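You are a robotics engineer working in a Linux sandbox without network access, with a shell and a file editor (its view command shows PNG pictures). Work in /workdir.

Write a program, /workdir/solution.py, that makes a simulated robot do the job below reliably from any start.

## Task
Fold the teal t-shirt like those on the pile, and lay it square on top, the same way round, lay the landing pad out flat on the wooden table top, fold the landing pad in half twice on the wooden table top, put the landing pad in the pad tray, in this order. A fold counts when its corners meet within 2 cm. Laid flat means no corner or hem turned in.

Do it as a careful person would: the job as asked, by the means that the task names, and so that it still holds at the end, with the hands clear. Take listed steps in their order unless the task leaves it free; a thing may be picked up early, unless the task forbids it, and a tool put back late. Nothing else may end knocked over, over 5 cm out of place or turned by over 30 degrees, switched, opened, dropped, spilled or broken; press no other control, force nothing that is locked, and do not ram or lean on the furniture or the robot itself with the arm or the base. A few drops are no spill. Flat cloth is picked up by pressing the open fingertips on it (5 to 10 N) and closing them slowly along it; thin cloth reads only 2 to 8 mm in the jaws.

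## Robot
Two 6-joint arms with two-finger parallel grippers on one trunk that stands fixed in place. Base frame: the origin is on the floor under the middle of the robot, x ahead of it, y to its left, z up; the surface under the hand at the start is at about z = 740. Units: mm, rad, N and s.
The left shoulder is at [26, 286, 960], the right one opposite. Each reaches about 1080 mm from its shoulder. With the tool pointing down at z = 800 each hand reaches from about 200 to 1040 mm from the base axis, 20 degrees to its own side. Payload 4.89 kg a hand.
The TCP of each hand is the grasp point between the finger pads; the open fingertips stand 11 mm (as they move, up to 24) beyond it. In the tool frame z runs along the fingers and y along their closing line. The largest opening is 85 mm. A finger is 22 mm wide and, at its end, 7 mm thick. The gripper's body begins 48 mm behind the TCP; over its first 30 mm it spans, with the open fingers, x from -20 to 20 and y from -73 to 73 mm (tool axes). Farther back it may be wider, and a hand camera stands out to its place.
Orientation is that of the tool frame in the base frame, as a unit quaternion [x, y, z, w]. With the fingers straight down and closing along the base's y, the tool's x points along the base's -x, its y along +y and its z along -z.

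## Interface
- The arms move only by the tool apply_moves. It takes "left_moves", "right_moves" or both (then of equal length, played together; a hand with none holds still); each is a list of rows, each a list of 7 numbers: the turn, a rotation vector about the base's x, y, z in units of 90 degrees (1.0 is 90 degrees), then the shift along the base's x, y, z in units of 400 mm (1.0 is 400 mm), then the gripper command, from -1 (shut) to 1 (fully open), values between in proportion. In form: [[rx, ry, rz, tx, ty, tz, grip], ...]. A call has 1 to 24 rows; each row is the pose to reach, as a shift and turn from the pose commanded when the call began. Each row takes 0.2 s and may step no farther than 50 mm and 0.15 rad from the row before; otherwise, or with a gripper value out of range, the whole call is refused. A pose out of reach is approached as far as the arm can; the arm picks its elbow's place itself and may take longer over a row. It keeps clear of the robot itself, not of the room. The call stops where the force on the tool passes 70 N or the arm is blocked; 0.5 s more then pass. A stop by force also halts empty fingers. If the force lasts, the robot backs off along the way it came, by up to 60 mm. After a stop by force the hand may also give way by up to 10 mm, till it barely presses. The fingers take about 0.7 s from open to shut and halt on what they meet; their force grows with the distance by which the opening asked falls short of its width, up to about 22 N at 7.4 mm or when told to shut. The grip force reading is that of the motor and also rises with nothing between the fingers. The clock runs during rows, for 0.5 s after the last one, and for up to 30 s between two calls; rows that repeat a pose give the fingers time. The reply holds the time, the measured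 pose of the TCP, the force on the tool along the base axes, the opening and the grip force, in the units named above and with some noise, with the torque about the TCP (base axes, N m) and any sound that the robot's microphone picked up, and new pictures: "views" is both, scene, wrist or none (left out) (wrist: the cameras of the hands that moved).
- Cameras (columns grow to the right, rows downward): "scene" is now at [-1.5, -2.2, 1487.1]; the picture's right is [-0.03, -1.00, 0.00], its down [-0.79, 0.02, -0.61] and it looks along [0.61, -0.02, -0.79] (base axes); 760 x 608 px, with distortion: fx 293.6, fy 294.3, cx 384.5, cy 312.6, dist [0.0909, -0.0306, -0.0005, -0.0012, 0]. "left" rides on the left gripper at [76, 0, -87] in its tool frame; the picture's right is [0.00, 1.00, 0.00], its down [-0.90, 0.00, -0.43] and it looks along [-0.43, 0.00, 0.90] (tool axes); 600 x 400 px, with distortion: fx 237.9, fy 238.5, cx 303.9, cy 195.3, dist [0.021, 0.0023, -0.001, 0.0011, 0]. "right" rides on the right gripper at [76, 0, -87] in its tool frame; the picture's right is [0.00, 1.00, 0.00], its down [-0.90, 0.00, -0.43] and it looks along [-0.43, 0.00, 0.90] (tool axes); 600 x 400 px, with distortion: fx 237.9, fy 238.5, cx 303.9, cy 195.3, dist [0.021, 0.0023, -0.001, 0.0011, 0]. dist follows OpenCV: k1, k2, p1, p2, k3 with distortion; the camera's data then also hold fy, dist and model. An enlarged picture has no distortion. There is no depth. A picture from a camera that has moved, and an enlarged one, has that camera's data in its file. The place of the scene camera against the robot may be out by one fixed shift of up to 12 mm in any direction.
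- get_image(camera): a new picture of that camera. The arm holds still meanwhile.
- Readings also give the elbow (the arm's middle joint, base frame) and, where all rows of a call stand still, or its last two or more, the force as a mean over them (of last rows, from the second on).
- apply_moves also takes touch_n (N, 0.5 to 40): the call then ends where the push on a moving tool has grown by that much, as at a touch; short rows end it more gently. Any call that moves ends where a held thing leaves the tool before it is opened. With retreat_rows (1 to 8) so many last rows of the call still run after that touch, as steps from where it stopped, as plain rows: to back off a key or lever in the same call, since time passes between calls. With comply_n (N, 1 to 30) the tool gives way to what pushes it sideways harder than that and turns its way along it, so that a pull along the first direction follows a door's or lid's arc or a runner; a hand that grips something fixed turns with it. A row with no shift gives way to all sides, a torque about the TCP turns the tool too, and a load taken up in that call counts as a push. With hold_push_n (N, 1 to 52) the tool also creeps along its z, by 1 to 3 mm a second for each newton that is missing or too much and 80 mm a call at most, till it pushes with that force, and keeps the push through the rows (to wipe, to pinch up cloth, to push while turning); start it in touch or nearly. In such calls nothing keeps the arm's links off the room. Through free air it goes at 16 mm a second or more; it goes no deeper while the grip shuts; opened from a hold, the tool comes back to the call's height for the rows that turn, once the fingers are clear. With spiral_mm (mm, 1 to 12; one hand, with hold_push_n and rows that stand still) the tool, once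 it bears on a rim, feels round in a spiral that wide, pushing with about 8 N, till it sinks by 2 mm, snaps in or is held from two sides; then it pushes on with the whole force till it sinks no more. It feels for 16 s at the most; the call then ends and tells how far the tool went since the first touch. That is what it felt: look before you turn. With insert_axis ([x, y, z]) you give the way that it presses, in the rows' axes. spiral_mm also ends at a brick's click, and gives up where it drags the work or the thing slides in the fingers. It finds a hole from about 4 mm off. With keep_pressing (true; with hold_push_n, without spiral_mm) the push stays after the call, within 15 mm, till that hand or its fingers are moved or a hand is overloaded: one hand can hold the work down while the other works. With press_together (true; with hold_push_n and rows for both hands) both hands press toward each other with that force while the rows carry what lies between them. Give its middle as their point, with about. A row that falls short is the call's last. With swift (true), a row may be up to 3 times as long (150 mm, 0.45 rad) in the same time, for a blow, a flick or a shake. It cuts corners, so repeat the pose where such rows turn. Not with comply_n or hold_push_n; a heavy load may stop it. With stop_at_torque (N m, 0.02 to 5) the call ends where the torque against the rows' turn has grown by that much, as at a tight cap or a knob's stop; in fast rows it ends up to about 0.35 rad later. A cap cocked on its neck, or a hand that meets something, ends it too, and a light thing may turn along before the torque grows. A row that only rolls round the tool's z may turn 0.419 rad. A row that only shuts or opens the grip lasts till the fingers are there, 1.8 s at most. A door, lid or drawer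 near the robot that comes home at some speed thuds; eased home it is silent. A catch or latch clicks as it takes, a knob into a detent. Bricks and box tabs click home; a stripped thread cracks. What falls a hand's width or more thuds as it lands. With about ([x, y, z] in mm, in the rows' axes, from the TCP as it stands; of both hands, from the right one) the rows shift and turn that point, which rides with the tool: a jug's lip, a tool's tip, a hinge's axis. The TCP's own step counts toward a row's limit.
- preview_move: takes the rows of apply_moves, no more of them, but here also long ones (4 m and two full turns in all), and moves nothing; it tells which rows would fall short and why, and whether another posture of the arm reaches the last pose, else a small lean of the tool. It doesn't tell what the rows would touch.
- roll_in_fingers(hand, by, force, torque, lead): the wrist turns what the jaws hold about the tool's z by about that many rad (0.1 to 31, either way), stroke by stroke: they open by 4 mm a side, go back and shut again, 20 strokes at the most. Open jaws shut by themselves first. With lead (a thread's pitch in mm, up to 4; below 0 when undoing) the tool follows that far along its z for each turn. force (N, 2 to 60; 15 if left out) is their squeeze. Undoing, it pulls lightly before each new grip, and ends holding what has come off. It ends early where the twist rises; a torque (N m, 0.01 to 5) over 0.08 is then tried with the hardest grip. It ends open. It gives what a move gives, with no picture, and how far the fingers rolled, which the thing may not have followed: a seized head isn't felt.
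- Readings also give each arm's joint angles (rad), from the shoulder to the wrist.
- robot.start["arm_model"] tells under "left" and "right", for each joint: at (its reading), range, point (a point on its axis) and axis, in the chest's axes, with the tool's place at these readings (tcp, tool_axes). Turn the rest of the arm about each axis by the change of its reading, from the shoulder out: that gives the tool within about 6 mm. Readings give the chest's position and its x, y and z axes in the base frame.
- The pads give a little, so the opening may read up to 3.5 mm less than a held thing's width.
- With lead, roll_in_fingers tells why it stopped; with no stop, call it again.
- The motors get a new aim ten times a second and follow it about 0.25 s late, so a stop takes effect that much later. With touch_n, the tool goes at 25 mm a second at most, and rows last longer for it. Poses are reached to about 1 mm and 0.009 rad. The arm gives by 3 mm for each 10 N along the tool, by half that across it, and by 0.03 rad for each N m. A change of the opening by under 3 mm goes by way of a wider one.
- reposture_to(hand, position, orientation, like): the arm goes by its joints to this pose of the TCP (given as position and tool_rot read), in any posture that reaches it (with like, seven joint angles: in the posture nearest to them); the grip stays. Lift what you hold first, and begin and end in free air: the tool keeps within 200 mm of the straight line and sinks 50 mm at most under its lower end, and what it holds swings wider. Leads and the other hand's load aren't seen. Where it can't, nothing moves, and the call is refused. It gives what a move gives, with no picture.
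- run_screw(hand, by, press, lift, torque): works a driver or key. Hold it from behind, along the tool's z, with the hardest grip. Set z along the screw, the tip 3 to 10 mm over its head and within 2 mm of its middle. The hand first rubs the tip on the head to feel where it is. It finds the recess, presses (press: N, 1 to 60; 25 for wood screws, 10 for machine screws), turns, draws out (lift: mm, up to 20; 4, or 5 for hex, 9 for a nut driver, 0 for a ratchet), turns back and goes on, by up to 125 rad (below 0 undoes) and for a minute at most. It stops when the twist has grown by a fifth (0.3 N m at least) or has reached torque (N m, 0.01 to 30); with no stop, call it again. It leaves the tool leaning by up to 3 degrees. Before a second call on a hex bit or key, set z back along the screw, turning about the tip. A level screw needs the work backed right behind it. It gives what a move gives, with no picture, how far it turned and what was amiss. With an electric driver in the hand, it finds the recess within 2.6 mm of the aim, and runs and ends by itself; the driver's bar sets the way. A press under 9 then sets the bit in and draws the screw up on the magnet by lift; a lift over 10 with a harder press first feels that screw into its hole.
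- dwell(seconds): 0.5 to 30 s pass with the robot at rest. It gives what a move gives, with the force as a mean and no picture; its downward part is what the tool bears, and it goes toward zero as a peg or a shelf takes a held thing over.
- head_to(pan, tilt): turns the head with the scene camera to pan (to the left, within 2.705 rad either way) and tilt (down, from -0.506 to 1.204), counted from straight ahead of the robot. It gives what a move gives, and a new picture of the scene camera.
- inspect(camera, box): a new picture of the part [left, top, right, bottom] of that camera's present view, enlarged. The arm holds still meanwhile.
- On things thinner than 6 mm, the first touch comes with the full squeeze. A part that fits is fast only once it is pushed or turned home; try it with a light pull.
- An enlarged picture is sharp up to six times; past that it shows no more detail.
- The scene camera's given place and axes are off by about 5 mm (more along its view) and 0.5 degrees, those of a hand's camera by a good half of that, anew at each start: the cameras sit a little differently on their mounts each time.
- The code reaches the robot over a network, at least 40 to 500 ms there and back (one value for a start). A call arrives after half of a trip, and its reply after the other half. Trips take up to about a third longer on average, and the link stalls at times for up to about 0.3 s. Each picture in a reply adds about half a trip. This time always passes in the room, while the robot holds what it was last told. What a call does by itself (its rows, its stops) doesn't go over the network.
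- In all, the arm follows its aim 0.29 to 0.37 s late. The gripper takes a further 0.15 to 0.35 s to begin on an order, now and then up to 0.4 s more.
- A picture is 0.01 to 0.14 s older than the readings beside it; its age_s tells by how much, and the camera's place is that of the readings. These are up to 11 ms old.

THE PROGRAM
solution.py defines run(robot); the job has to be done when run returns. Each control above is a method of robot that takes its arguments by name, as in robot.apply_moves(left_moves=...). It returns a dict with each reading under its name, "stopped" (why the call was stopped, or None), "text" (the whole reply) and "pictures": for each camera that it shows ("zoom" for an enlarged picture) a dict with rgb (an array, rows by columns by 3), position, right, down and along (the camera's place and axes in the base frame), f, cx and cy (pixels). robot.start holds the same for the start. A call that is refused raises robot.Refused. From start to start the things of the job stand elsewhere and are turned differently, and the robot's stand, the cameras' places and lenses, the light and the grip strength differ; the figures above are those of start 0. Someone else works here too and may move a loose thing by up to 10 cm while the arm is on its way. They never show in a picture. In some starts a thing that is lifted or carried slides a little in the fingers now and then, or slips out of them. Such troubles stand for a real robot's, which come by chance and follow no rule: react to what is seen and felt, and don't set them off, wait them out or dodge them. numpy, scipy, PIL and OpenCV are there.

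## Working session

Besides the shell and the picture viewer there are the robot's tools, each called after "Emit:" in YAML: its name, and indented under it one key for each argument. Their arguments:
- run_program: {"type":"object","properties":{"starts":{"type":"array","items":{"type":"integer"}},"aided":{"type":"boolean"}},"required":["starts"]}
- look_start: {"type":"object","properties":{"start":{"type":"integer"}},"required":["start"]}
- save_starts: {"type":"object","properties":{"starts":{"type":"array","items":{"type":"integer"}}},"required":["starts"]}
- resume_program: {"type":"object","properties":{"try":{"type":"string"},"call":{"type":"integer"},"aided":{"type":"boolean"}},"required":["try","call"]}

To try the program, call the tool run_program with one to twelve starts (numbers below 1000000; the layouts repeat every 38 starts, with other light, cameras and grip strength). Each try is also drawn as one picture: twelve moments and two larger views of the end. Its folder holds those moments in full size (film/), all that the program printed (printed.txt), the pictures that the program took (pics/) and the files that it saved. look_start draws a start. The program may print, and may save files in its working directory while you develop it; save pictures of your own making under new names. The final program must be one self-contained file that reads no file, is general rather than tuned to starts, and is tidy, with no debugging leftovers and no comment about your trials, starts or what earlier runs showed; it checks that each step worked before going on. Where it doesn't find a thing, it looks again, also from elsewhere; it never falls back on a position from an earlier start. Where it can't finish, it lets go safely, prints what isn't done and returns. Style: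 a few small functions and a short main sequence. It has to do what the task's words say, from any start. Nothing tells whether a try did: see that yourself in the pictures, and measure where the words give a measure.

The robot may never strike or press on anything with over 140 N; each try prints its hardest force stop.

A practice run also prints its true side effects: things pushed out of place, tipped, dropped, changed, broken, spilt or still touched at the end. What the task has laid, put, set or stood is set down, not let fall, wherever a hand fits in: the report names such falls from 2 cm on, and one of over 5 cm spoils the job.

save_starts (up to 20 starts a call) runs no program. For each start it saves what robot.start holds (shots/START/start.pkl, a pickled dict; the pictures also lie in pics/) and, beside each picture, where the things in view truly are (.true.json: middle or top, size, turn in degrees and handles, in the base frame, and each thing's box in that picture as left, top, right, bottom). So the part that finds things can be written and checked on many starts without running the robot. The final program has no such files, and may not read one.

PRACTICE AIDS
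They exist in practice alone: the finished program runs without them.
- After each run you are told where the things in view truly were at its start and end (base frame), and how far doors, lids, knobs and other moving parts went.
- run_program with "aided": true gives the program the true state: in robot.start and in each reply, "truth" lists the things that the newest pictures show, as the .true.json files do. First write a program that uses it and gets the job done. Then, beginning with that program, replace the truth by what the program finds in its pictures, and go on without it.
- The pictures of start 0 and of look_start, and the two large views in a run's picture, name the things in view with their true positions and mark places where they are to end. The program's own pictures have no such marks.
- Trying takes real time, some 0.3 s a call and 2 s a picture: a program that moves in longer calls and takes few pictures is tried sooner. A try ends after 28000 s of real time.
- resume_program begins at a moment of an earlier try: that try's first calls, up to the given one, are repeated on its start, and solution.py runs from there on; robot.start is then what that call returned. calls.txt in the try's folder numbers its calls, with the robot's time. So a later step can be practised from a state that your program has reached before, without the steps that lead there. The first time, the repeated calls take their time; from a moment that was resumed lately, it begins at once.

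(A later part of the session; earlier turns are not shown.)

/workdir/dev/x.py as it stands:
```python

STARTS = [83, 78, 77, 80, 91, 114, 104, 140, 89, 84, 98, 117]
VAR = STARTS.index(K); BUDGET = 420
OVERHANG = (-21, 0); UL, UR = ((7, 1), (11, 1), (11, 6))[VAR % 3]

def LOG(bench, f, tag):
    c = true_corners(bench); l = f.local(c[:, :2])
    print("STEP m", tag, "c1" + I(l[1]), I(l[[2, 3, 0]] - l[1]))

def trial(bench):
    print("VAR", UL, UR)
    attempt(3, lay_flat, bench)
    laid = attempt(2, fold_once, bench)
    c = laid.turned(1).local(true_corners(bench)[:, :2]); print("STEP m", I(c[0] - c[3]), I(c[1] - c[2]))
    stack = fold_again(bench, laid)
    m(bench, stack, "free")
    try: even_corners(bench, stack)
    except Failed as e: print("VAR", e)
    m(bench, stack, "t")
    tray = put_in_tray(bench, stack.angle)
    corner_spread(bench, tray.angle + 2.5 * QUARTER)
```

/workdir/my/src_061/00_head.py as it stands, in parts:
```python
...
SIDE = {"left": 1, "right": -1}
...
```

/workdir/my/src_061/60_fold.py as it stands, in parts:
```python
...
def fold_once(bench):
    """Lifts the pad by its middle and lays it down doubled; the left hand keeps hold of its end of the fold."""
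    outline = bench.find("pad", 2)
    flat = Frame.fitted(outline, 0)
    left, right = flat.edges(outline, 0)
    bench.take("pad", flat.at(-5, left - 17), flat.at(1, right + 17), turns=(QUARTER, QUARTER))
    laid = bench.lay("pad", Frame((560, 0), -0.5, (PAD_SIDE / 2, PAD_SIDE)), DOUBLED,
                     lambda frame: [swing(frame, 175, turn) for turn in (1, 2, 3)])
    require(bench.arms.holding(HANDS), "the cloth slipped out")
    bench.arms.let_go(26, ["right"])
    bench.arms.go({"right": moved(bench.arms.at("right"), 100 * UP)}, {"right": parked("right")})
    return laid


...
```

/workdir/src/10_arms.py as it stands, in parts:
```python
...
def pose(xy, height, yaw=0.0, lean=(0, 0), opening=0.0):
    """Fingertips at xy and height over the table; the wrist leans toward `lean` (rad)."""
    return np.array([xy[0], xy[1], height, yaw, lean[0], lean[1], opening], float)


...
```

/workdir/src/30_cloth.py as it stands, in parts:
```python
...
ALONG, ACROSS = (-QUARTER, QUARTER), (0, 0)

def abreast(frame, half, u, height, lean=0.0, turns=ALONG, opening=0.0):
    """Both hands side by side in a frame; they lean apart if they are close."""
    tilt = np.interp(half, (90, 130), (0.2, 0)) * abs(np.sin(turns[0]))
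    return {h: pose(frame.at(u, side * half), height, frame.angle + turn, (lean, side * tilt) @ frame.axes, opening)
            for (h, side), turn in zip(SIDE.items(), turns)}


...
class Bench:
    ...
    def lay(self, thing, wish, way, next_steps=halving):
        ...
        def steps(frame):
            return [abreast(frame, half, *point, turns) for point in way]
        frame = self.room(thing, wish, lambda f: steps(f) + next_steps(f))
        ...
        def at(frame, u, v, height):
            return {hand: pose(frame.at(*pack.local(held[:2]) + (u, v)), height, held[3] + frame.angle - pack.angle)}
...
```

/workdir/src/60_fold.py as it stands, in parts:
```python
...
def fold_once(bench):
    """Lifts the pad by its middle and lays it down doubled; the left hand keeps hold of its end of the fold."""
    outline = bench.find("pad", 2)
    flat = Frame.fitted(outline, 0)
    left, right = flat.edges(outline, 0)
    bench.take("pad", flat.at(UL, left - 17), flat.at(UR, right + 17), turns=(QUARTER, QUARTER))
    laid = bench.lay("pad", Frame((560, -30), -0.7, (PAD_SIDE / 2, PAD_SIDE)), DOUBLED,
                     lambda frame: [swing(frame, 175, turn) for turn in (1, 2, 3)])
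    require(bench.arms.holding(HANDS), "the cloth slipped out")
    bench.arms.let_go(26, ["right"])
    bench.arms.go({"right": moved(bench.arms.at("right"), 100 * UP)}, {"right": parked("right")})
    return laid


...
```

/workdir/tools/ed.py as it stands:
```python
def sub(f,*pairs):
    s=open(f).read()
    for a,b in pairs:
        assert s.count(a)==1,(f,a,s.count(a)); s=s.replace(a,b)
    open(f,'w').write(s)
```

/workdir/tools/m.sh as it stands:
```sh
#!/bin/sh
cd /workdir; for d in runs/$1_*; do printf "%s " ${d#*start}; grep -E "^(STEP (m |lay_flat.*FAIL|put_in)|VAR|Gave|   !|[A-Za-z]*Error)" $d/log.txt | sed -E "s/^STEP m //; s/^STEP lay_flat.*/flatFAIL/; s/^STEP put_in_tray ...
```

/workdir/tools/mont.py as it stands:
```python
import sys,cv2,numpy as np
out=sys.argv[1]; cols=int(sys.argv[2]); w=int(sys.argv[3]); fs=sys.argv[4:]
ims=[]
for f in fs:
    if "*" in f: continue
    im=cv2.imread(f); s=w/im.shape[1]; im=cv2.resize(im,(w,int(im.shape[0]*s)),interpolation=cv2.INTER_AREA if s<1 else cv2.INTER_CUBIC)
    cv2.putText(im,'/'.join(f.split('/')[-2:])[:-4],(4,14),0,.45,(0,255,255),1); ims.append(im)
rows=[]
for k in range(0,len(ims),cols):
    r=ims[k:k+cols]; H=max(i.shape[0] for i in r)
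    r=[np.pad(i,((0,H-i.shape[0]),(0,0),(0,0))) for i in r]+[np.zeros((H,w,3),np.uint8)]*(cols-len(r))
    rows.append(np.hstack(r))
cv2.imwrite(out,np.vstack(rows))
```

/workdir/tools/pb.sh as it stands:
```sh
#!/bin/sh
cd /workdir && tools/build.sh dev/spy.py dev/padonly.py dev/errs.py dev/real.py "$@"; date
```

Emit:
run_program:
  starts: [83,78,77,80,91,114,104,140,89,84,98,117]
  aided: true

```text
start 83: the program ran to its end; ended at 240 s after 118 calls; force stops 0; side effects: none; picture: runs/067_start83/film.png
truly, at the start (base frame, mm): teal t-shirt middle [556.0, -200.0, 742.0], its own corners (two of the hem, then the upper outer ends) [[325.0, -33.0, 742.0], [325.0, -366.0, 742.0], [671.0, -452.0, 743.0], [671.0, 52.0, 743.0]], the middle of its top edge [759.0, -200.0, 742.0], 100% lying open; landing pad middle [432.0, 218.0, 739.0], its own corners [[259.0, 431.0, 727.0], [267.0, 52.0, 686.0], [598.0, 13.0, 749.0], [631.0, 393.0, 741.0]], 99% lying open; wooden table top top [655.0, -200.0, 740.0], turned -90.0 degrees; pad tray top [787.0, 396.0, 744.0], turned 6.0 degrees; pad tray middle [787.0, 396.0, 757.0], turned 6.0 degrees
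truly, at the end (base frame, mm): teal t-shirt middle [495.0, -826.0, 775.0], its own corners (two of the hem, then the upper outer ends) [[435.0, -828.0, 741.0], [415.0, -905.0, 742.0], [502.0, -886.0, 741.0], [475.0, -780.0, 741.0]], the middle of its top edge [563.0, -833.0, 742.0], 20% lying open; landing pad middle [794.0, 396.0, 748.0], its own corners [[711.0, 285.0, 748.0], [715.0, 297.0, 745.0], [722.0, 301.0, 747.0], [693.0, 329.0, 745.0]], 27% lying open; wooden table top top [655.0, -200.0, 740.0], turned -90.0 degrees; pad tray top [789.0, 398.0, 744.0], turned 6.0 degrees; folded teal t-shirt middle [495.0, -605.0, 771.0], turned -89.0 degrees; folded teal t-shirt middle [505.0, -601.0, 750.0], turned -91.0 degrees; pad tray middle [789.0, 398.0, 757.0], turned 6.0 degrees

start 78: the program ran to its end; ended at 229 s after 101 calls; force stops 0; side effects: none; picture: runs/067_start78/film.png
truly, at the start (base frame, mm): teal t-shirt middle [506.0, -150.0, 742.0], its own corners (two of the hem, then the upper outer ends) [[275.0, 17.0, 742.0], [275.0, -317.0, 742.0], [621.0, -402.0, 743.0], [621.0, 102.0, 743.0]], the middle of its top edge [709.0, -150.0, 742.0], 100% lying open; landing pad middle [399.0, 246.0, 740.0], its own corners [[210.0, 445.0, 731.0], [207.0, 63.0, 728.0], [581.0, 54.0, 747.0], [586.0, 435.0, 741.0]], 100% lying open; wooden table top top [605.0, -150.0, 740.0], turned -90.0 degrees; pad tray top [803.0, 288.0, 744.0], turned -163.0 degrees; pad tray middle [803.0, 288.0, 757.0], turned -163.0 degrees; folded teal t-shirt middle [445.0, -555.0, 771.0], turned -89.0 degrees; folded teal t-shirt middle [455.0, -551.0, 750.0], turned -91.0 degrees
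truly, at the end (base frame, mm): teal t-shirt middle [446.0, -772.0, 776.0], its own corners (two of the hem, then the upper outer ends) [[393.0, -775.0, 742.0], [362.0, -835.0, 742.0], [453.0, -854.0, 741.0], [426.0, -740.0, 741.0]], the middle of its top edge [489.0, -699.0, 744.0], 20% lying open; landing pad middle [812.0, 288.0, 749.0], its own corners [[753.0, 177.0, 750.0], [746.0, 176.0, 745.0], [752.0, 182.0, 747.0], [719.0, 208.0, 747.0]], 27% lying open; wooden table top top [605.0, -150.0, 740.0], turned -90.0 degrees; pad tray top [803.0, 288.0, 744.0], turned -163.0 degrees; folded teal t-shirt middle [445.0, -555.0, 771.0], turned -89.0 degrees; folded teal t-shirt middle [455.0, -551.0, 750.0], turned -91.0 degrees

start 77: the program ran to its end; ended at 319 s after 149 calls; force stops 1, the hardest at 70 N; side effects: none; picture: runs/067_start77/film.png
truly, at the start (base frame, mm): teal t-shirt middle [456.0, -250.0, 742.0], its own corners (two of the hem, then the upper outer ends) [[225.0, -83.0, 742.0], [225.0, -416.0, 742.0], [571.0, -502.0, 743.0], [571.0, 2.0, 743.0]], the middle of its top edge [659.0, -250.0, 742.0], 100% lying open; landing pad middle [353.0, 119.0, 755.0], its own corners [[246.0, 233.0, 754.0], [243.0, 23.0, 741.0], [459.0, 27.0, 741.0], [457.0, 218.0, 741.0]], 35% lying open; wooden table top top [555.0, -250.0, 740.0], turned -90.0 degrees; pad tray top [665.0, 365.0, 744.0], turned -89.0 degrees; pad tray middle [665.0, 365.0, 757.0], turned -89.0 degrees
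truly, at the end (base frame, mm): teal t-shirt middle [397.0, -875.0, 775.0], its own corners (two of the hem, then the upper outer ends) [[324.0, -848.0, 741.0], [319.0, -937.0, 742.0], [380.0, -958.0, 741.0], [387.0, -823.0, 741.0]], the middle of its top edge [478.0, -899.0, 742.0], 19% lying open; landing pad middle [690.0, 365.0, 748.0], its own corners [[601.0, 264.0, 749.0], [604.0, 270.0, 745.0], [610.0, 277.0, 747.0], [584.0, 305.0, 748.0]], 27% lying open; wooden table top top [555.0, -250.0, 740.0], turned -90.0 degrees; pad tray top [665.0, 365.0, 744.0], turned -89.0 degrees; folded teal t-shirt middle [395.0, -655.0, 771.0], turned -89.0 degrees; folded teal t-shirt middle [405.0, -651.0, 750.0], turned -91.0 degrees; pad tray middle [665.0, 365.0, 757.0], turned -89.0 degrees

start 80: the program ran to its end; ended at 207 s after 102 calls; force stops 0; side effects: none; picture: runs/067_start80/film.png
truly, at the start (base frame, mm): teal t-shirt middle [606.0, -300.0, 742.0], its own corners (two of the hem, then the upper outer ends) [[375.0, -133.0, 742.0], [375.0, -466.0, 742.0], [721.0, -552.0, 743.0], [721.0, -47.0, 742.0]], the middle of its top edge [809.0, -300.0, 742.0], 100% lying open; landing pad middle [531.0, 105.0, 741.0], its own corners [[324.0, 289.0, 741.0], [350.0, -92.0, 741.0], [727.0, -72.0, 746.0], [702.0, 308.0, 741.0]], 100% lying open; wooden table top top [705.0, -300.0, 740.0], turned -90.0 degrees; pad tray top [895.0, 173.0, 744.0], turned -64.0 degrees; pad tray middle [895.0, 173.0, 757.0], turned -64.0 degrees; folded teal t-shirt middle [545.0, -704.0, 771.0], turned -89.0 degrees; folded teal t-shirt middle [555.0, -700.0, 750.0], turned -91.0 degrees
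truly, at the end (base frame, mm): teal t-shirt middle [543.0, -920.0, 776.0], its own corners (two of the hem, then the upper outer ends) [[471.0, -923.0, 742.0], [490.0, -997.0, 742.0], [545.0, -986.0, 741.0], [555.0, -869.0, 741.0]], the middle of its top edge [569.0, -959.0, 751.0], 18% lying open; landing pad middle [909.0, 169.0, 748.0], its own corners [[870.0, 35.0, 746.0], [871.0, 48.0, 745.0], [876.0, 56.0, 747.0], [836.0, 72.0, 746.0]], 28% lying open; wooden table top top [705.0, -300.0, 740.0], turned -90.0 degrees; pad tray top [895.0, 173.0, 744.0], turned -64.0 degrees; folded teal t-shirt middle [545.0, -704.0, 771.0], turned -89.0 degrees; folded teal t-shirt middle [555.0, -700.0, 750.0], turned -91.0 degrees

start 91: the program ran to its end; ended at 350 s after 152 calls; force stops 0; side effects: none; picture: runs/067_start91/film.png
truly, at the start (base frame, mm): teal t-shirt middle [506.0, -200.0, 742.0], its own corners (two of the hem, then the upper outer ends) [[275.0, -33.0, 742.0], [275.0, -366.0, 742.0], [621.0, -452.0, 743.0], [621.0, 52.0, 743.0]], the middle of its top edge [709.0, -200.0, 742.0], 100% lying open; landing pad middle [403.0, 169.0, 755.0], its own corners [[296.0, 283.0, 754.0], [293.0, 73.0, 741.0], [509.0, 77.0, 741.0], [507.0, 268.0, 741.0]], 35% lying open; wooden table top top [605.0, -200.0, 740.0], turned -90.0 degrees; pad tray top [763.0, 272.0, 744.0], turned -51.0 degrees; pad tray middle [763.0, 272.0, 757.0], turned -51.0 degrees
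truly, at the end (base frame, mm): teal t-shirt middle [442.0, -804.0, 765.0], its own corners (two of the hem, then the upper outer ends) [[390.0, -832.0, 742.0], [354.0, -897.0, 742.0], [441.0, -896.0, 741.0], [429.0, -752.0, 741.0]], the middle of its top edge [477.0, -887.0, 772.0], 24% lying open; landing pad middle [783.0, 270.0, 749.0], its own corners [[788.0, 138.0, 748.0], [777.0, 141.0, 745.0], [774.0, 148.0, 747.0], [740.0, 157.0, 747.0]], 27% lying open; wooden table top top [605.0, -200.0, 740.0], turned -90.0 degrees; pad tray top [763.0, 272.0, 744.0], turned -51.0 degrees; folded teal t-shirt middle [445.0, -605.0, 771.0], turned -89.0 degrees; folded teal t-shirt middle [455.0, -601.0, 750.0], turned -91.0 degrees

start 114: the program ran to its end; ended at 226 s after 101 calls; force stops 0; side effects: none; picture: runs/067_start114/film.png
truly, at the start (base frame, mm): teal t-shirt middle [606.0, -300.0, 742.0], its own corners (two of the hem, then the upper outer ends) [[375.0, -133.0, 742.0], [375.0, -466.0, 742.0], [721.0, -552.0, 743.0], [721.0, -47.0, 743.0]], the middle of its top edge [809.0, -300.0, 742.0], 100% lying open; landing pad middle [520.0, 118.0, 741.0], its own corners [[302.0, 285.0, 731.0], [355.0, -93.0, 741.0], [729.0, -44.0, 744.0], [675.0, 334.0, 741.0]], 100% lying open; wooden table top top [705.0, -300.0, 740.0], turned -90.0 degrees; pad tray top [910.0, 336.0, 744.0], turned -171.0 degrees; folded teal t-shirt middle [545.0, -704.0, 771.0], turned -89.0 degrees
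truly, at the end (base frame, mm): teal t-shirt middle [542.0, -930.0, 775.0], its own corners (two of the hem, then the upper outer ends) [[473.0, -906.0, 742.0], [457.0, -988.0, 742.0], [567.0, -1018.0, 741.0], [545.0, -895.0, 741.0]], the middle of its top edge [573.0, -891.0, 743.0], 19% lying open; landing pad middle [920.0, 332.0, 748.0], its own corners [[845.0, 214.0, 749.0], [854.0, 223.0, 745.0], [860.0, 227.0, 747.0], [827.0, 256.0, 745.0]], 27% lying open; wooden table top top [705.0, -300.0, 740.0], turned -90.0 degrees; pad tray top [910.0, 336.0, 744.0], turned -171.0 degrees; folded teal t-shirt middle [545.0, -704.0, 771.0], turned -89.0 degrees; folded teal t-shirt middle [555.0, -700.0, 750.0], turned -91.0 degrees

start 104: the program ran to its end; ended at 405 s after 193 calls; force stops 0; side effects: none; picture: runs/067_start104/film.png
truly, at the start (base frame, mm): teal t-shirt middle [606.0, -200.0, 742.0], its own corners (two of the hem, then the upper outer ends) [[375.0, -33.0, 742.0], [375.0, -366.0, 742.0], [721.0, -452.0, 743.0], [721.0, 52.0, 743.0]], the middle of its top edge [809.0, -200.0, 742.0], 100% lying open; landing pad middle [503.0, 169.0, 755.0], its own corners [[396.0, 283.0, 754.0], [393.0, 73.0, 741.0], [609.0, 77.0, 741.0], [607.0, 268.0, 741.0]], 35% lying open; wooden table top top [705.0, -200.0, 740.0], turned -90.0 degrees; pad tray top [810.0, 267.0, 744.0], turned -20.0 degrees; pad tray middle [810.0, 267.0, 757.0], turned -20.0 degrees
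truly, at the end (base frame, mm): teal t-shirt middle [551.0, -827.0, 774.0], its own corners (two of the hem, then the upper outer ends) [[491.0, -762.0, 742.0], [471.0, -866.0, 742.0], [537.0, -889.0, 741.0], [534.0, -797.0, 741.0]], the middle of its top edge [623.0, -861.0, 742.0], 19% lying open; landing pad middle [827.0, 256.0, 749.0], its own corners [[708.0, 195.0, 745.0], [709.0, 205.0, 745.0], [717.0, 209.0, 747.0], [707.0, 243.0, 748.0]], 27% lying open; wooden table top top [705.0, -200.0, 740.0], turned -90.0 degrees; pad tray top [810.0, 267.0, 744.0], turned -20.0 degrees; folded teal t-shirt middle [545.0, -605.0, 771.0], turned -89.0 degrees; folded teal t-shirt middle [555.0, -601.0, 750.0], turned -91.0 degrees

start 140: the program ran to its end; ended at 192 s after 102 calls; force stops 0; side effects: none; picture: runs/067_start140/film.png
truly, at the start (base frame, mm): teal t-shirt middle [656.0, -150.0, 742.0], its own corners (two of the hem, then the upper outer ends) [[425.0, 17.0, 742.0], [425.0, -316.0, 742.0], [771.0, -402.0, 743.0], [771.0, 102.0, 743.0]], the middle of its top edge [859.0, -150.0, 742.0], 100% lying open; landing pad middle [526.0, 272.0, 737.0], its own corners [[388.0, 513.0, 741.0], [364.0, 145.0, 656.0], [652.0, 39.0, 741.0], [752.0, 408.0, 741.0]], 98% lying open; wooden table top top [755.0, -150.0, 740.0], turned -90.0 degrees; pad tray top [966.0, 351.0, 744.0], turned 84.0 degrees; pad tray middle [966.0, 351.0, 757.0], turned 84.0 degrees
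truly, at the end (base frame, mm): teal t-shirt middle [588.0, -769.0, 773.0], its own corners (two of the hem, then the upper outer ends) [[535.0, -738.0, 742.0], [505.0, -831.0, 742.0], [593.0, -865.0, 741.0], [568.0, -723.0, 741.0]], the middle of its top edge [643.0, -746.0, 742.0], 20% lying open; landing pad middle [971.0, 343.0, 749.0], its own corners [[877.0, 239.0, 745.0], [880.0, 256.0, 745.0], [888.0, 260.0, 747.0], [860.0, 292.0, 748.0]], 27% lying open; wooden table top top [755.0, -150.0, 740.0], turned -90.0 degrees; pad tray top [966.0, 351.0, 744.0], turned 84.0 degrees; folded teal t-shirt middle [595.0, -555.0, 771.0], turned -89.0 degrees; folded teal t-shirt middle [605.0, -551.0, 750.0], turned -91.0 degrees

start 89: the program ran to its end; ended at 217 s after 108 calls; force stops 0; side effects: none; picture: runs/067_start89/film.png
truly, at the start (base frame, mm): teal t-shirt middle [656.0, -150.0, 742.0], its own corners (two of the hem, then the upper outer ends) [[425.0, 17.0, 742.0], [425.0, -316.0, 742.0], [771.0, -402.0, 743.0], [771.0, 102.0, 743.0]], the middle of its top edge [859.0, -150.0, 742.0], 100% lying open; landing pad middle [537.0, 264.0, 739.0], its own corners [[363.0, 434.0, 687.0], [367.0, 57.0, 738.0], [742.0, 98.0, 748.0], [695.0, 477.0, 741.0]], 100% lying open; wooden table top top [755.0, -150.0, 740.0], turned -90.0 degrees; pad tray top [918.0, 357.0, 744.0], turned -106.0 degrees; folded teal t-shirt middle [595.0, -555.0, 771.0], turned -89.0 degrees; folded teal t-shirt middle [605.0, -551.0, 750.0], turned -91.0 degrees
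truly, at the end (base frame, mm): teal t-shirt middle [597.0, -791.0, 778.0], its own corners (two of the hem, then the upper outer ends) [[548.0, -766.0, 741.0], [503.0, -832.0, 742.0], [600.0, -863.0, 741.0], [590.0, -741.0, 741.0]], the middle of its top edge [618.0, -727.0, 746.0], 18% lying open; landing pad middle [929.0, 342.0, 748.0], its own corners [[829.0, 249.0, 748.0], [826.0, 266.0, 745.0], [833.0, 270.0, 747.0], [805.0, 312.0, 745.0]], 28% lying open; wooden table top top [755.0, -150.0, 740.0], turned -90.0 degrees; pad tray top [918.0, 357.0, 744.0], turned -105.0 degrees; folded teal t-shirt middle [595.0, -555.0, 771.0], turned -89.0 degrees; folded teal t-shirt middle [605.0, -551.0, 750.0], turned -91.0 degrees

start 84: the program ran to its end; ended at 258 s after 124 calls; force stops 0; side effects: none; picture: runs/067_start84/film.png
truly, at the start (base frame, mm): teal t-shirt middle [506.0, -250.0, 742.0], its own corners (two of the hem, then the upper outer ends) [[275.0, -83.0, 742.0], [275.0, -416.0, 742.0], [621.0, -502.0, 743.0], [621.0, 2.0, 743.0]], the middle of its top edge [709.0, -250.0, 742.0], 100% lying open; landing pad middle [379.0, 159.0, 738.0], its own corners [[212.0, 336.0, 685.0], [209.0, -44.0, 726.0], [580.0, -13.0, 748.0], [543.0, 367.0, 741.0]], 98% lying open; wooden table top top [605.0, -250.0, 740.0], turned -90.0 degrees; pad tray top [732.0, 375.0, 744.0], turned -18.0 degrees; pad tray middle [732.0, 375.0, 757.0], turned -18.0 degrees
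truly, at the end (base frame, mm): teal t-shirt middle [452.0, -855.0, 768.0], its own corners (two of the hem, then the upper outer ends) [[388.0, -891.0, 742.0], [351.0, -933.0, 742.0], [467.0, -954.0, 741.0], [432.0, -843.0, 741.0]], the middle of its top edge [480.0, -854.0, 742.0], 23% lying open; landing pad middle [745.0, 372.0, 750.0], its own corners [[627.0, 304.0, 748.0], [622.0, 317.0, 745.0], [628.0, 319.0, 747.0], [745.0, 331.0, 747.0]], 27% lying open; wooden table top top [605.0, -250.0, 740.0], turned -90.0 degrees; pad tray top [732.0, 375.0, 744.0], turned -18.0 degrees; folded teal t-shirt middle [445.0, -655.0, 771.0], turned -89.0 degrees; folded teal t-shirt middle [455.0, -651.0, 750.0], turned -91.0 degrees; pad tray middle [732.0, 375.0, 757.0], turned -18.0 degrees

start 98: the program ran to its end; ended at 218 s after 115 calls; force stops 0; side effects: none; picture: runs/067_start98/film.png
truly, at the start (base frame, mm): teal t-shirt middle [656.0, -250.0, 742.0], its own corners (two of the hem, then the upper outer ends) [[425.0, -83.0, 742.0], [425.0, -416.0, 742.0], [771.0, -502.0, 743.0], [771.0, 3.0, 743.0]], the middle of its top edge [859.0, -250.0, 742.0], 100% lying open; landing pad middle [545.0, 165.0, 739.0], its own corners [[396.0, 399.0, 741.0], [366.0, 26.0, 683.0], [683.0, -58.0, 753.0], [764.0, 313.0, 741.0]], 100% lying open; wooden table top top [755.0, -250.0, 740.0], turned -90.0 degrees; pad tray top [905.0, 350.0, 744.0], turned 34.0 degrees; pad tray middle [905.0, 350.0, 757.0], turned 34.0 degrees; folded teal t-shirt middle [595.0, -654.0, 771.0], turned -89.0 degrees; folded teal t-shirt middle [605.0, -650.0, 750.0], turned -91.0 degrees
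truly, at the end (base frame, mm): teal t-shirt middle [599.0, -888.0, 778.0], its own corners (two of the hem, then the upper outer ends) [[530.0, -868.0, 741.0], [517.0, -944.0, 742.0], [605.0, -960.0, 741.0], [580.0, -856.0, 741.0]], the middle of its top edge [618.0, -834.0, 742.0], 18% lying open; landing pad middle [920.0, 347.0, 748.0], its own corners [[909.0, 206.0, 746.0], [897.0, 223.0, 745.0], [903.0, 231.0, 747.0], [854.0, 242.0, 746.0]], 29% lying open; wooden table top top [755.0, -250.0, 740.0], turned -90.0 degrees; pad tray top [905.0, 350.0, 744.0], turned 34.0 degrees; folded teal t-shirt middle [595.0, -654.0, 771.0], turned -89.0 degrees; folded teal t-shirt middle [605.0, -650.0, 750.0], turned -91.0 degrees

start 117: the program ran to its end; ended at 190 s after 102 calls; force stops 0; side effects: none; picture: runs/067_start117/film.png
truly, at the start (base frame, mm): teal t-shirt middle [606.0, -150.0, 742.0], its own corners (two of the hem, then the upper outer ends) [[375.0, 17.0, 742.0], [375.0, -316.0, 742.0], [721.0, -402.0, 743.0], [721.0, 102.0, 743.0]], the middle of its top edge [809.0, -150.0, 742.0], 100% lying open; landing pad middle [483.0, 261.0, 739.0], its own corners [[313.0, 435.0, 686.0], [313.0, 56.0, 731.0], [686.0, 92.0, 748.0], [644.0, 471.0, 741.0]], 100% lying open; wooden table top top [705.0, -150.0, 740.0], turned -90.0 degrees; pad tray top [868.0, 253.0, 744.0], turned 1.0 degrees; pad tray middle [868.0, 253.0, 757.0], turned 1.0 degrees; folded teal t-shirt middle [545.0, -555.0, 771.0], turned -89.0 degrees; folded teal t-shirt middle [555.0, -551.0, 750.0], turned -91.0 degrees
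truly, at the end (base frame, mm): teal t-shirt middle [551.0, -773.0, 775.0], its own corners (two of the hem, then the upper outer ends) [[472.0, -793.0, 742.0], [439.0, -796.0, 742.0], [544.0, -852.0, 741.0], [526.0, -731.0, 741.0]], the middle of its top edge [588.0, -838.0, 742.0], 20% lying open; landing pad middle [879.0, 247.0, 749.0], its own corners [[794.0, 136.0, 747.0], [800.0, 149.0, 745.0], [806.0, 154.0, 747.0], [772.0, 186.0, 749.0]], 27% lying open; wooden table top top [705.0, -150.0, 740.0], turned -90.0 degrees; pad tray top [868.0, 253.0, 744.0], turned 1.0 degrees; folded teal t-shirt middle [545.0, -555.0, 771.0], turned -89.0 degrees; folded teal t-shirt middle [555.0, -551.0, 750.0], turned -91.0 degrees
```

```bash
cd /workdir; tools/m.sh 067; python3 tools/tow2.py 067; grep -c 'STEP hang_out.*ok' runs/067*/log.txt | sed 's/runs.067_start//; s/.log.txt//' | tr '\n' ' '; python3 tools/mont.py my/m2.png 4 400 runs/067_start*/*_put_in_tray.png;  python3 tools/mont.py my/m3.png 4 400 runs/067_start*/*_even_corners.png
```

```text
104 7 1;   ! call 41 right hand out of reach,approached as far as the arm can:row 1 (row 1:the arm cant take that pose from this posture; short by 0.0 mm and ;[-7,-29] [-5,-2];[-6,-25] c1[-5,-2] (3,5 -8,11 0,-28);free (3,4 -20,34 -18,-6) 40 z26;t (2,4 -21,31 -10,-8) 41 z25;TRAY (6,6 -15,35 2,-10) max 48 ok;
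114 11 6;[-3,-34] [-9,-1];[4,-31] c1[-1,-3] (9,1 -3,16 5,-30);free (9,2 -17,37 -14,-8) 45 z25;t (8,1 -20,36 -14,-9) 45 z26;TRAY (7,3 -21,37 -10,-7) max 46 ok;
117 11 6;[-7,-36] [-11,-3];[-2,-31] c1[-1,-4] (10,3 -9,16 -1,-30);free (10,3 -23,42 -20,-6) 51 z26;t (10,4 -26,39 -18,-8) 50 z24;TRAY (6,5 -27,38 -6,-13) max 55 ok;
140 11 1;[1,-33] [-12,-2];[-4,-31] c1[-2,-2] (12,2 -9,16 -2,-30);free (11,3 -20,37 -17,-11) 47 z26;t (10,3 -24,35 -16,-12) 48 z26;TRAY (8,5 -23,34 -1,-17) max 56 ok;
77 11 6;   ! call 35 stopped in row 7 (right hand):the force on the tool passed its limit at 70 N (the readings are from after the stop); the commanded pose i;[-9,-31] [-8,-1];[7,-30] c1[-3,-2] (7,4 0,11 10,-31);free (6,4 -18,32 -12,-10) 43 z25;t (5,5 -20,32 -11,-10) 43 z24;TRAY (6,7 -19,36 -3,-6) max 44 ok;
78 11 1;[-3,-35] [-11,0];[3,-29] c1[0,-4] (9,1 -6,18 3,-27);free (9,1 -17,34 -14,-10) 44 z24;t (9,2 -19,32 -12,-12) 44 z23;TRAY (8,4 -16,39 7,-1) max 46 ok;
80 7 1;[-7,-36] [-10,-3];[1,-30] c1[-1,-4] (10,4 -9,16 0,-28);free (10,4 -22,37 -18,-8) 46 z26;t (10,5 -24,35 -16,-10) 46 z25;TRAY (8,5 -21,37 -7,-11) max 50 ok;
83 7 1;[-4,-31] [-7,-1];[-7,-32] c1[-1,-3] (7,1 -13,12 -6,-32);free (8,1 -23,37 -21,-10) 47 z25;t (7,2 -26,34 -18,-11) 46 z23;TRAY (7,3 -18,34 -5,-11) max 48 ok;
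84 7 1;[23,-35] [-3,-1];[-25,-13] c1[0,-3] (2,2 108,57 -25,-12);free (2,2 106,57 -26,-6) 147 z32;t (2,2 106,57 -6,-15) 133 z25;TRAY (5,4 113,52 9,-11) max 124 ok;
89 11 6;[-5,-34] [-10,-1];[-1,-33] c1[0,-2] (9,2 -14,14 -2,-29);free (9,4 -27,39 -21,-6) 50 z26;t (8,3 -29,37 -6,-17) 59 z25;TRAY (6,6 -32,39 7,-16) max 67 ok;
91 11 1;[-6,-33] [-6,-2];[4,-29] c1[-4,-2] (4,5 -2,12 7,-28);free (4,5 -18,32 -13,-8) 41 z27;t (5,5 -17,31 -10,-8) 40 z24;TRAY (2,7 -19,36 7,-9) max 52 ok;
98 11 1;[-4,-33] [-11,0];[-7,-30] c1[-1,-3] (9,2 -14,14 -6,-30);free (9,2 -27,40 -24,-6) 52 z24;t (9,2 -27,40 -4,-19) 63 z23;TRAY (9,3 -25,40 1,-21) max 66 ok;
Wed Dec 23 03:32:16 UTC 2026
067  104 tray-0.3 z25 | u-256 dir1.5 lag0.61 ; u0 dir0.3 lag-0.11 | before -2,-4 -23,27 -12,-12 | change c1 c3 c0 -3,-4 -1,-1 10,-5
067  114 tray0.2 z26 | u-300 dir0.8 lag0.24 ; u0 dir0.3 lag-0.07 | before -8,-1 -28,34 -21,-10 | change c1 c3 c0 2,-2 -2,-2 5,-1
067  117 tray0.0 z24 | u-303 dir1.0 lag0.31 ; u0 dir0.3 lag-0.11 | before -10,-4 -36,35 -28,-12 | change c1 c3 c0 4,-1 -1,-5 19,-7
067  140 tray-0.1 z26 | u-294 dir1.0 lag0.41 ; u0 dir0.3 lag-0.13 | before -10,-3 -34,31 -26,-16 | change c1 c3 c0 3,-2 0,-6 20,-7
067   77 tray0.0 z24 | u-260 dir1.6 lag0.52 ; u0 dir0.3 lag-0.11 | before -5,-5 -25,27 -16,-15 | change c1 c3 c0 0,-3 -2,-1 7,1
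067   78 tray0.3 z23 | u-303 dir0.6 lag0.16 ; u0 dir0.3 lag-0.19 | before -9,-2 -28,30 -21,-14 | change c1 c3 c0 2,-3 -2,0 22,10
067   80 tray0.5 z25 | u-303 dir-0.1 lag-0.16 ; u0 dir0.3 lag-0.15 | before -10,-5 -34,30 -27,-15 | change c1 c3 c0 3,-1 1,-3 14,-3
067   83 tray0.1 z23 | u-301 dir1.2 lag0.34 ; u0 dir0.3 lag-0.16 | before -7,-2 -33,32 -25,-13 | change c1 c3 c0 1,-2 3,-5 14,-3
067   84 tray-0.3 z25 | u-255 dir1.7 lag0.56 ; u0 dir0.3 lag-0.11 | before -2,-2 104,55 -10,-16 | change c1 c3 c0 -2,-2 -3,5 15,2
067   89 tray-0.3 z25 | u-299 dir1.5 lag0.66 ; u0 dir0.3 lag0.04 | before -8,-3 -37,34 -14,-20 | change c1 c3 c0 2,-3 0,0 15,-1
067   91 tray0.7 z24 | u-303 dir0.1 lag-0.03 ; u0 dir0.3 lag-0.07 | before -5,-5 -21,25 -15,-14 | change c1 c3 c0 4,-1 -1,2 21,-1
067   98 tray0.6 z23 | u-304 dir0.2 lag0.04 ; u0 dir0.3 lag-0.07 | before -9,-2 -36,38 -12,-21 | change c1 c3 c0 0,-2 -1,-3 4,-3
104:2 114:1 117:1 140:1 77:2 78:1 80:1 83:1 84:1 89:1 91:2 98:1 
```

```bash
cd /workdir; python3 - <<'E'
exec(open('tools/ed.py').read())
sub('src/30_cloth.py',
('height, lean=0.0, turns=ALONG','height, lean=0.0, twist=0.0, turns=ALONG'),
('''    return {h: pose(frame.at(u, side * half), height, frame.angle + turn, (lean, side * tilt) @ frame.axes, opening)
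            for (h, side), turn in zip(SIDE.items(), turns)}''','''    return {h: pose(frame.at(u, side * half), height, frame.angle + turn,
                    (lean - side * twist, side * tilt) @ frame.axes, opening) for (h, side), turn in zip(SIDE.items(), turns)}'''),
('*point, turns) for','*point, turns=turns) for'))
sub('src/60_fold.py',('flat.at(UL, left - 17), flat.at(UR, right + 17)','flat.at(-5, left - 17), flat.at(1, right + 17)'))
s=open('dev/x.py').read().replace('UL, UR = ((7, 1), (11, 1), (11, 6))[VAR % 3]','''TW = ((0.4, 0.2, 0), (0.65, 0.3, 0), (0.6, 0.4, 0.2))[VAR % 3]
DOUBLED = [(150, 210, 0, TW[0]), (85, 160, 0, TW[0]), (10, 85, -0.3 + TW[2] / 2, TW[1]), (-75, 11, -0.6 + TW[2], TW[2])]''').replace('"VAR", UL, UR','"VAR", TW')
open('dev/x.py','w').write(s)
E
grep -n "abreast(" src/*.py | grep -v "turns=" ; tools/pb.sh dev/x.py
```

```text
src/30_cloth.py:29:    return [abreast(frame.lengthwise(), frame.size.min() / 2 - 20, 0, 0, opening=48)]
1140 solution.py
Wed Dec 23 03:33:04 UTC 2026
```

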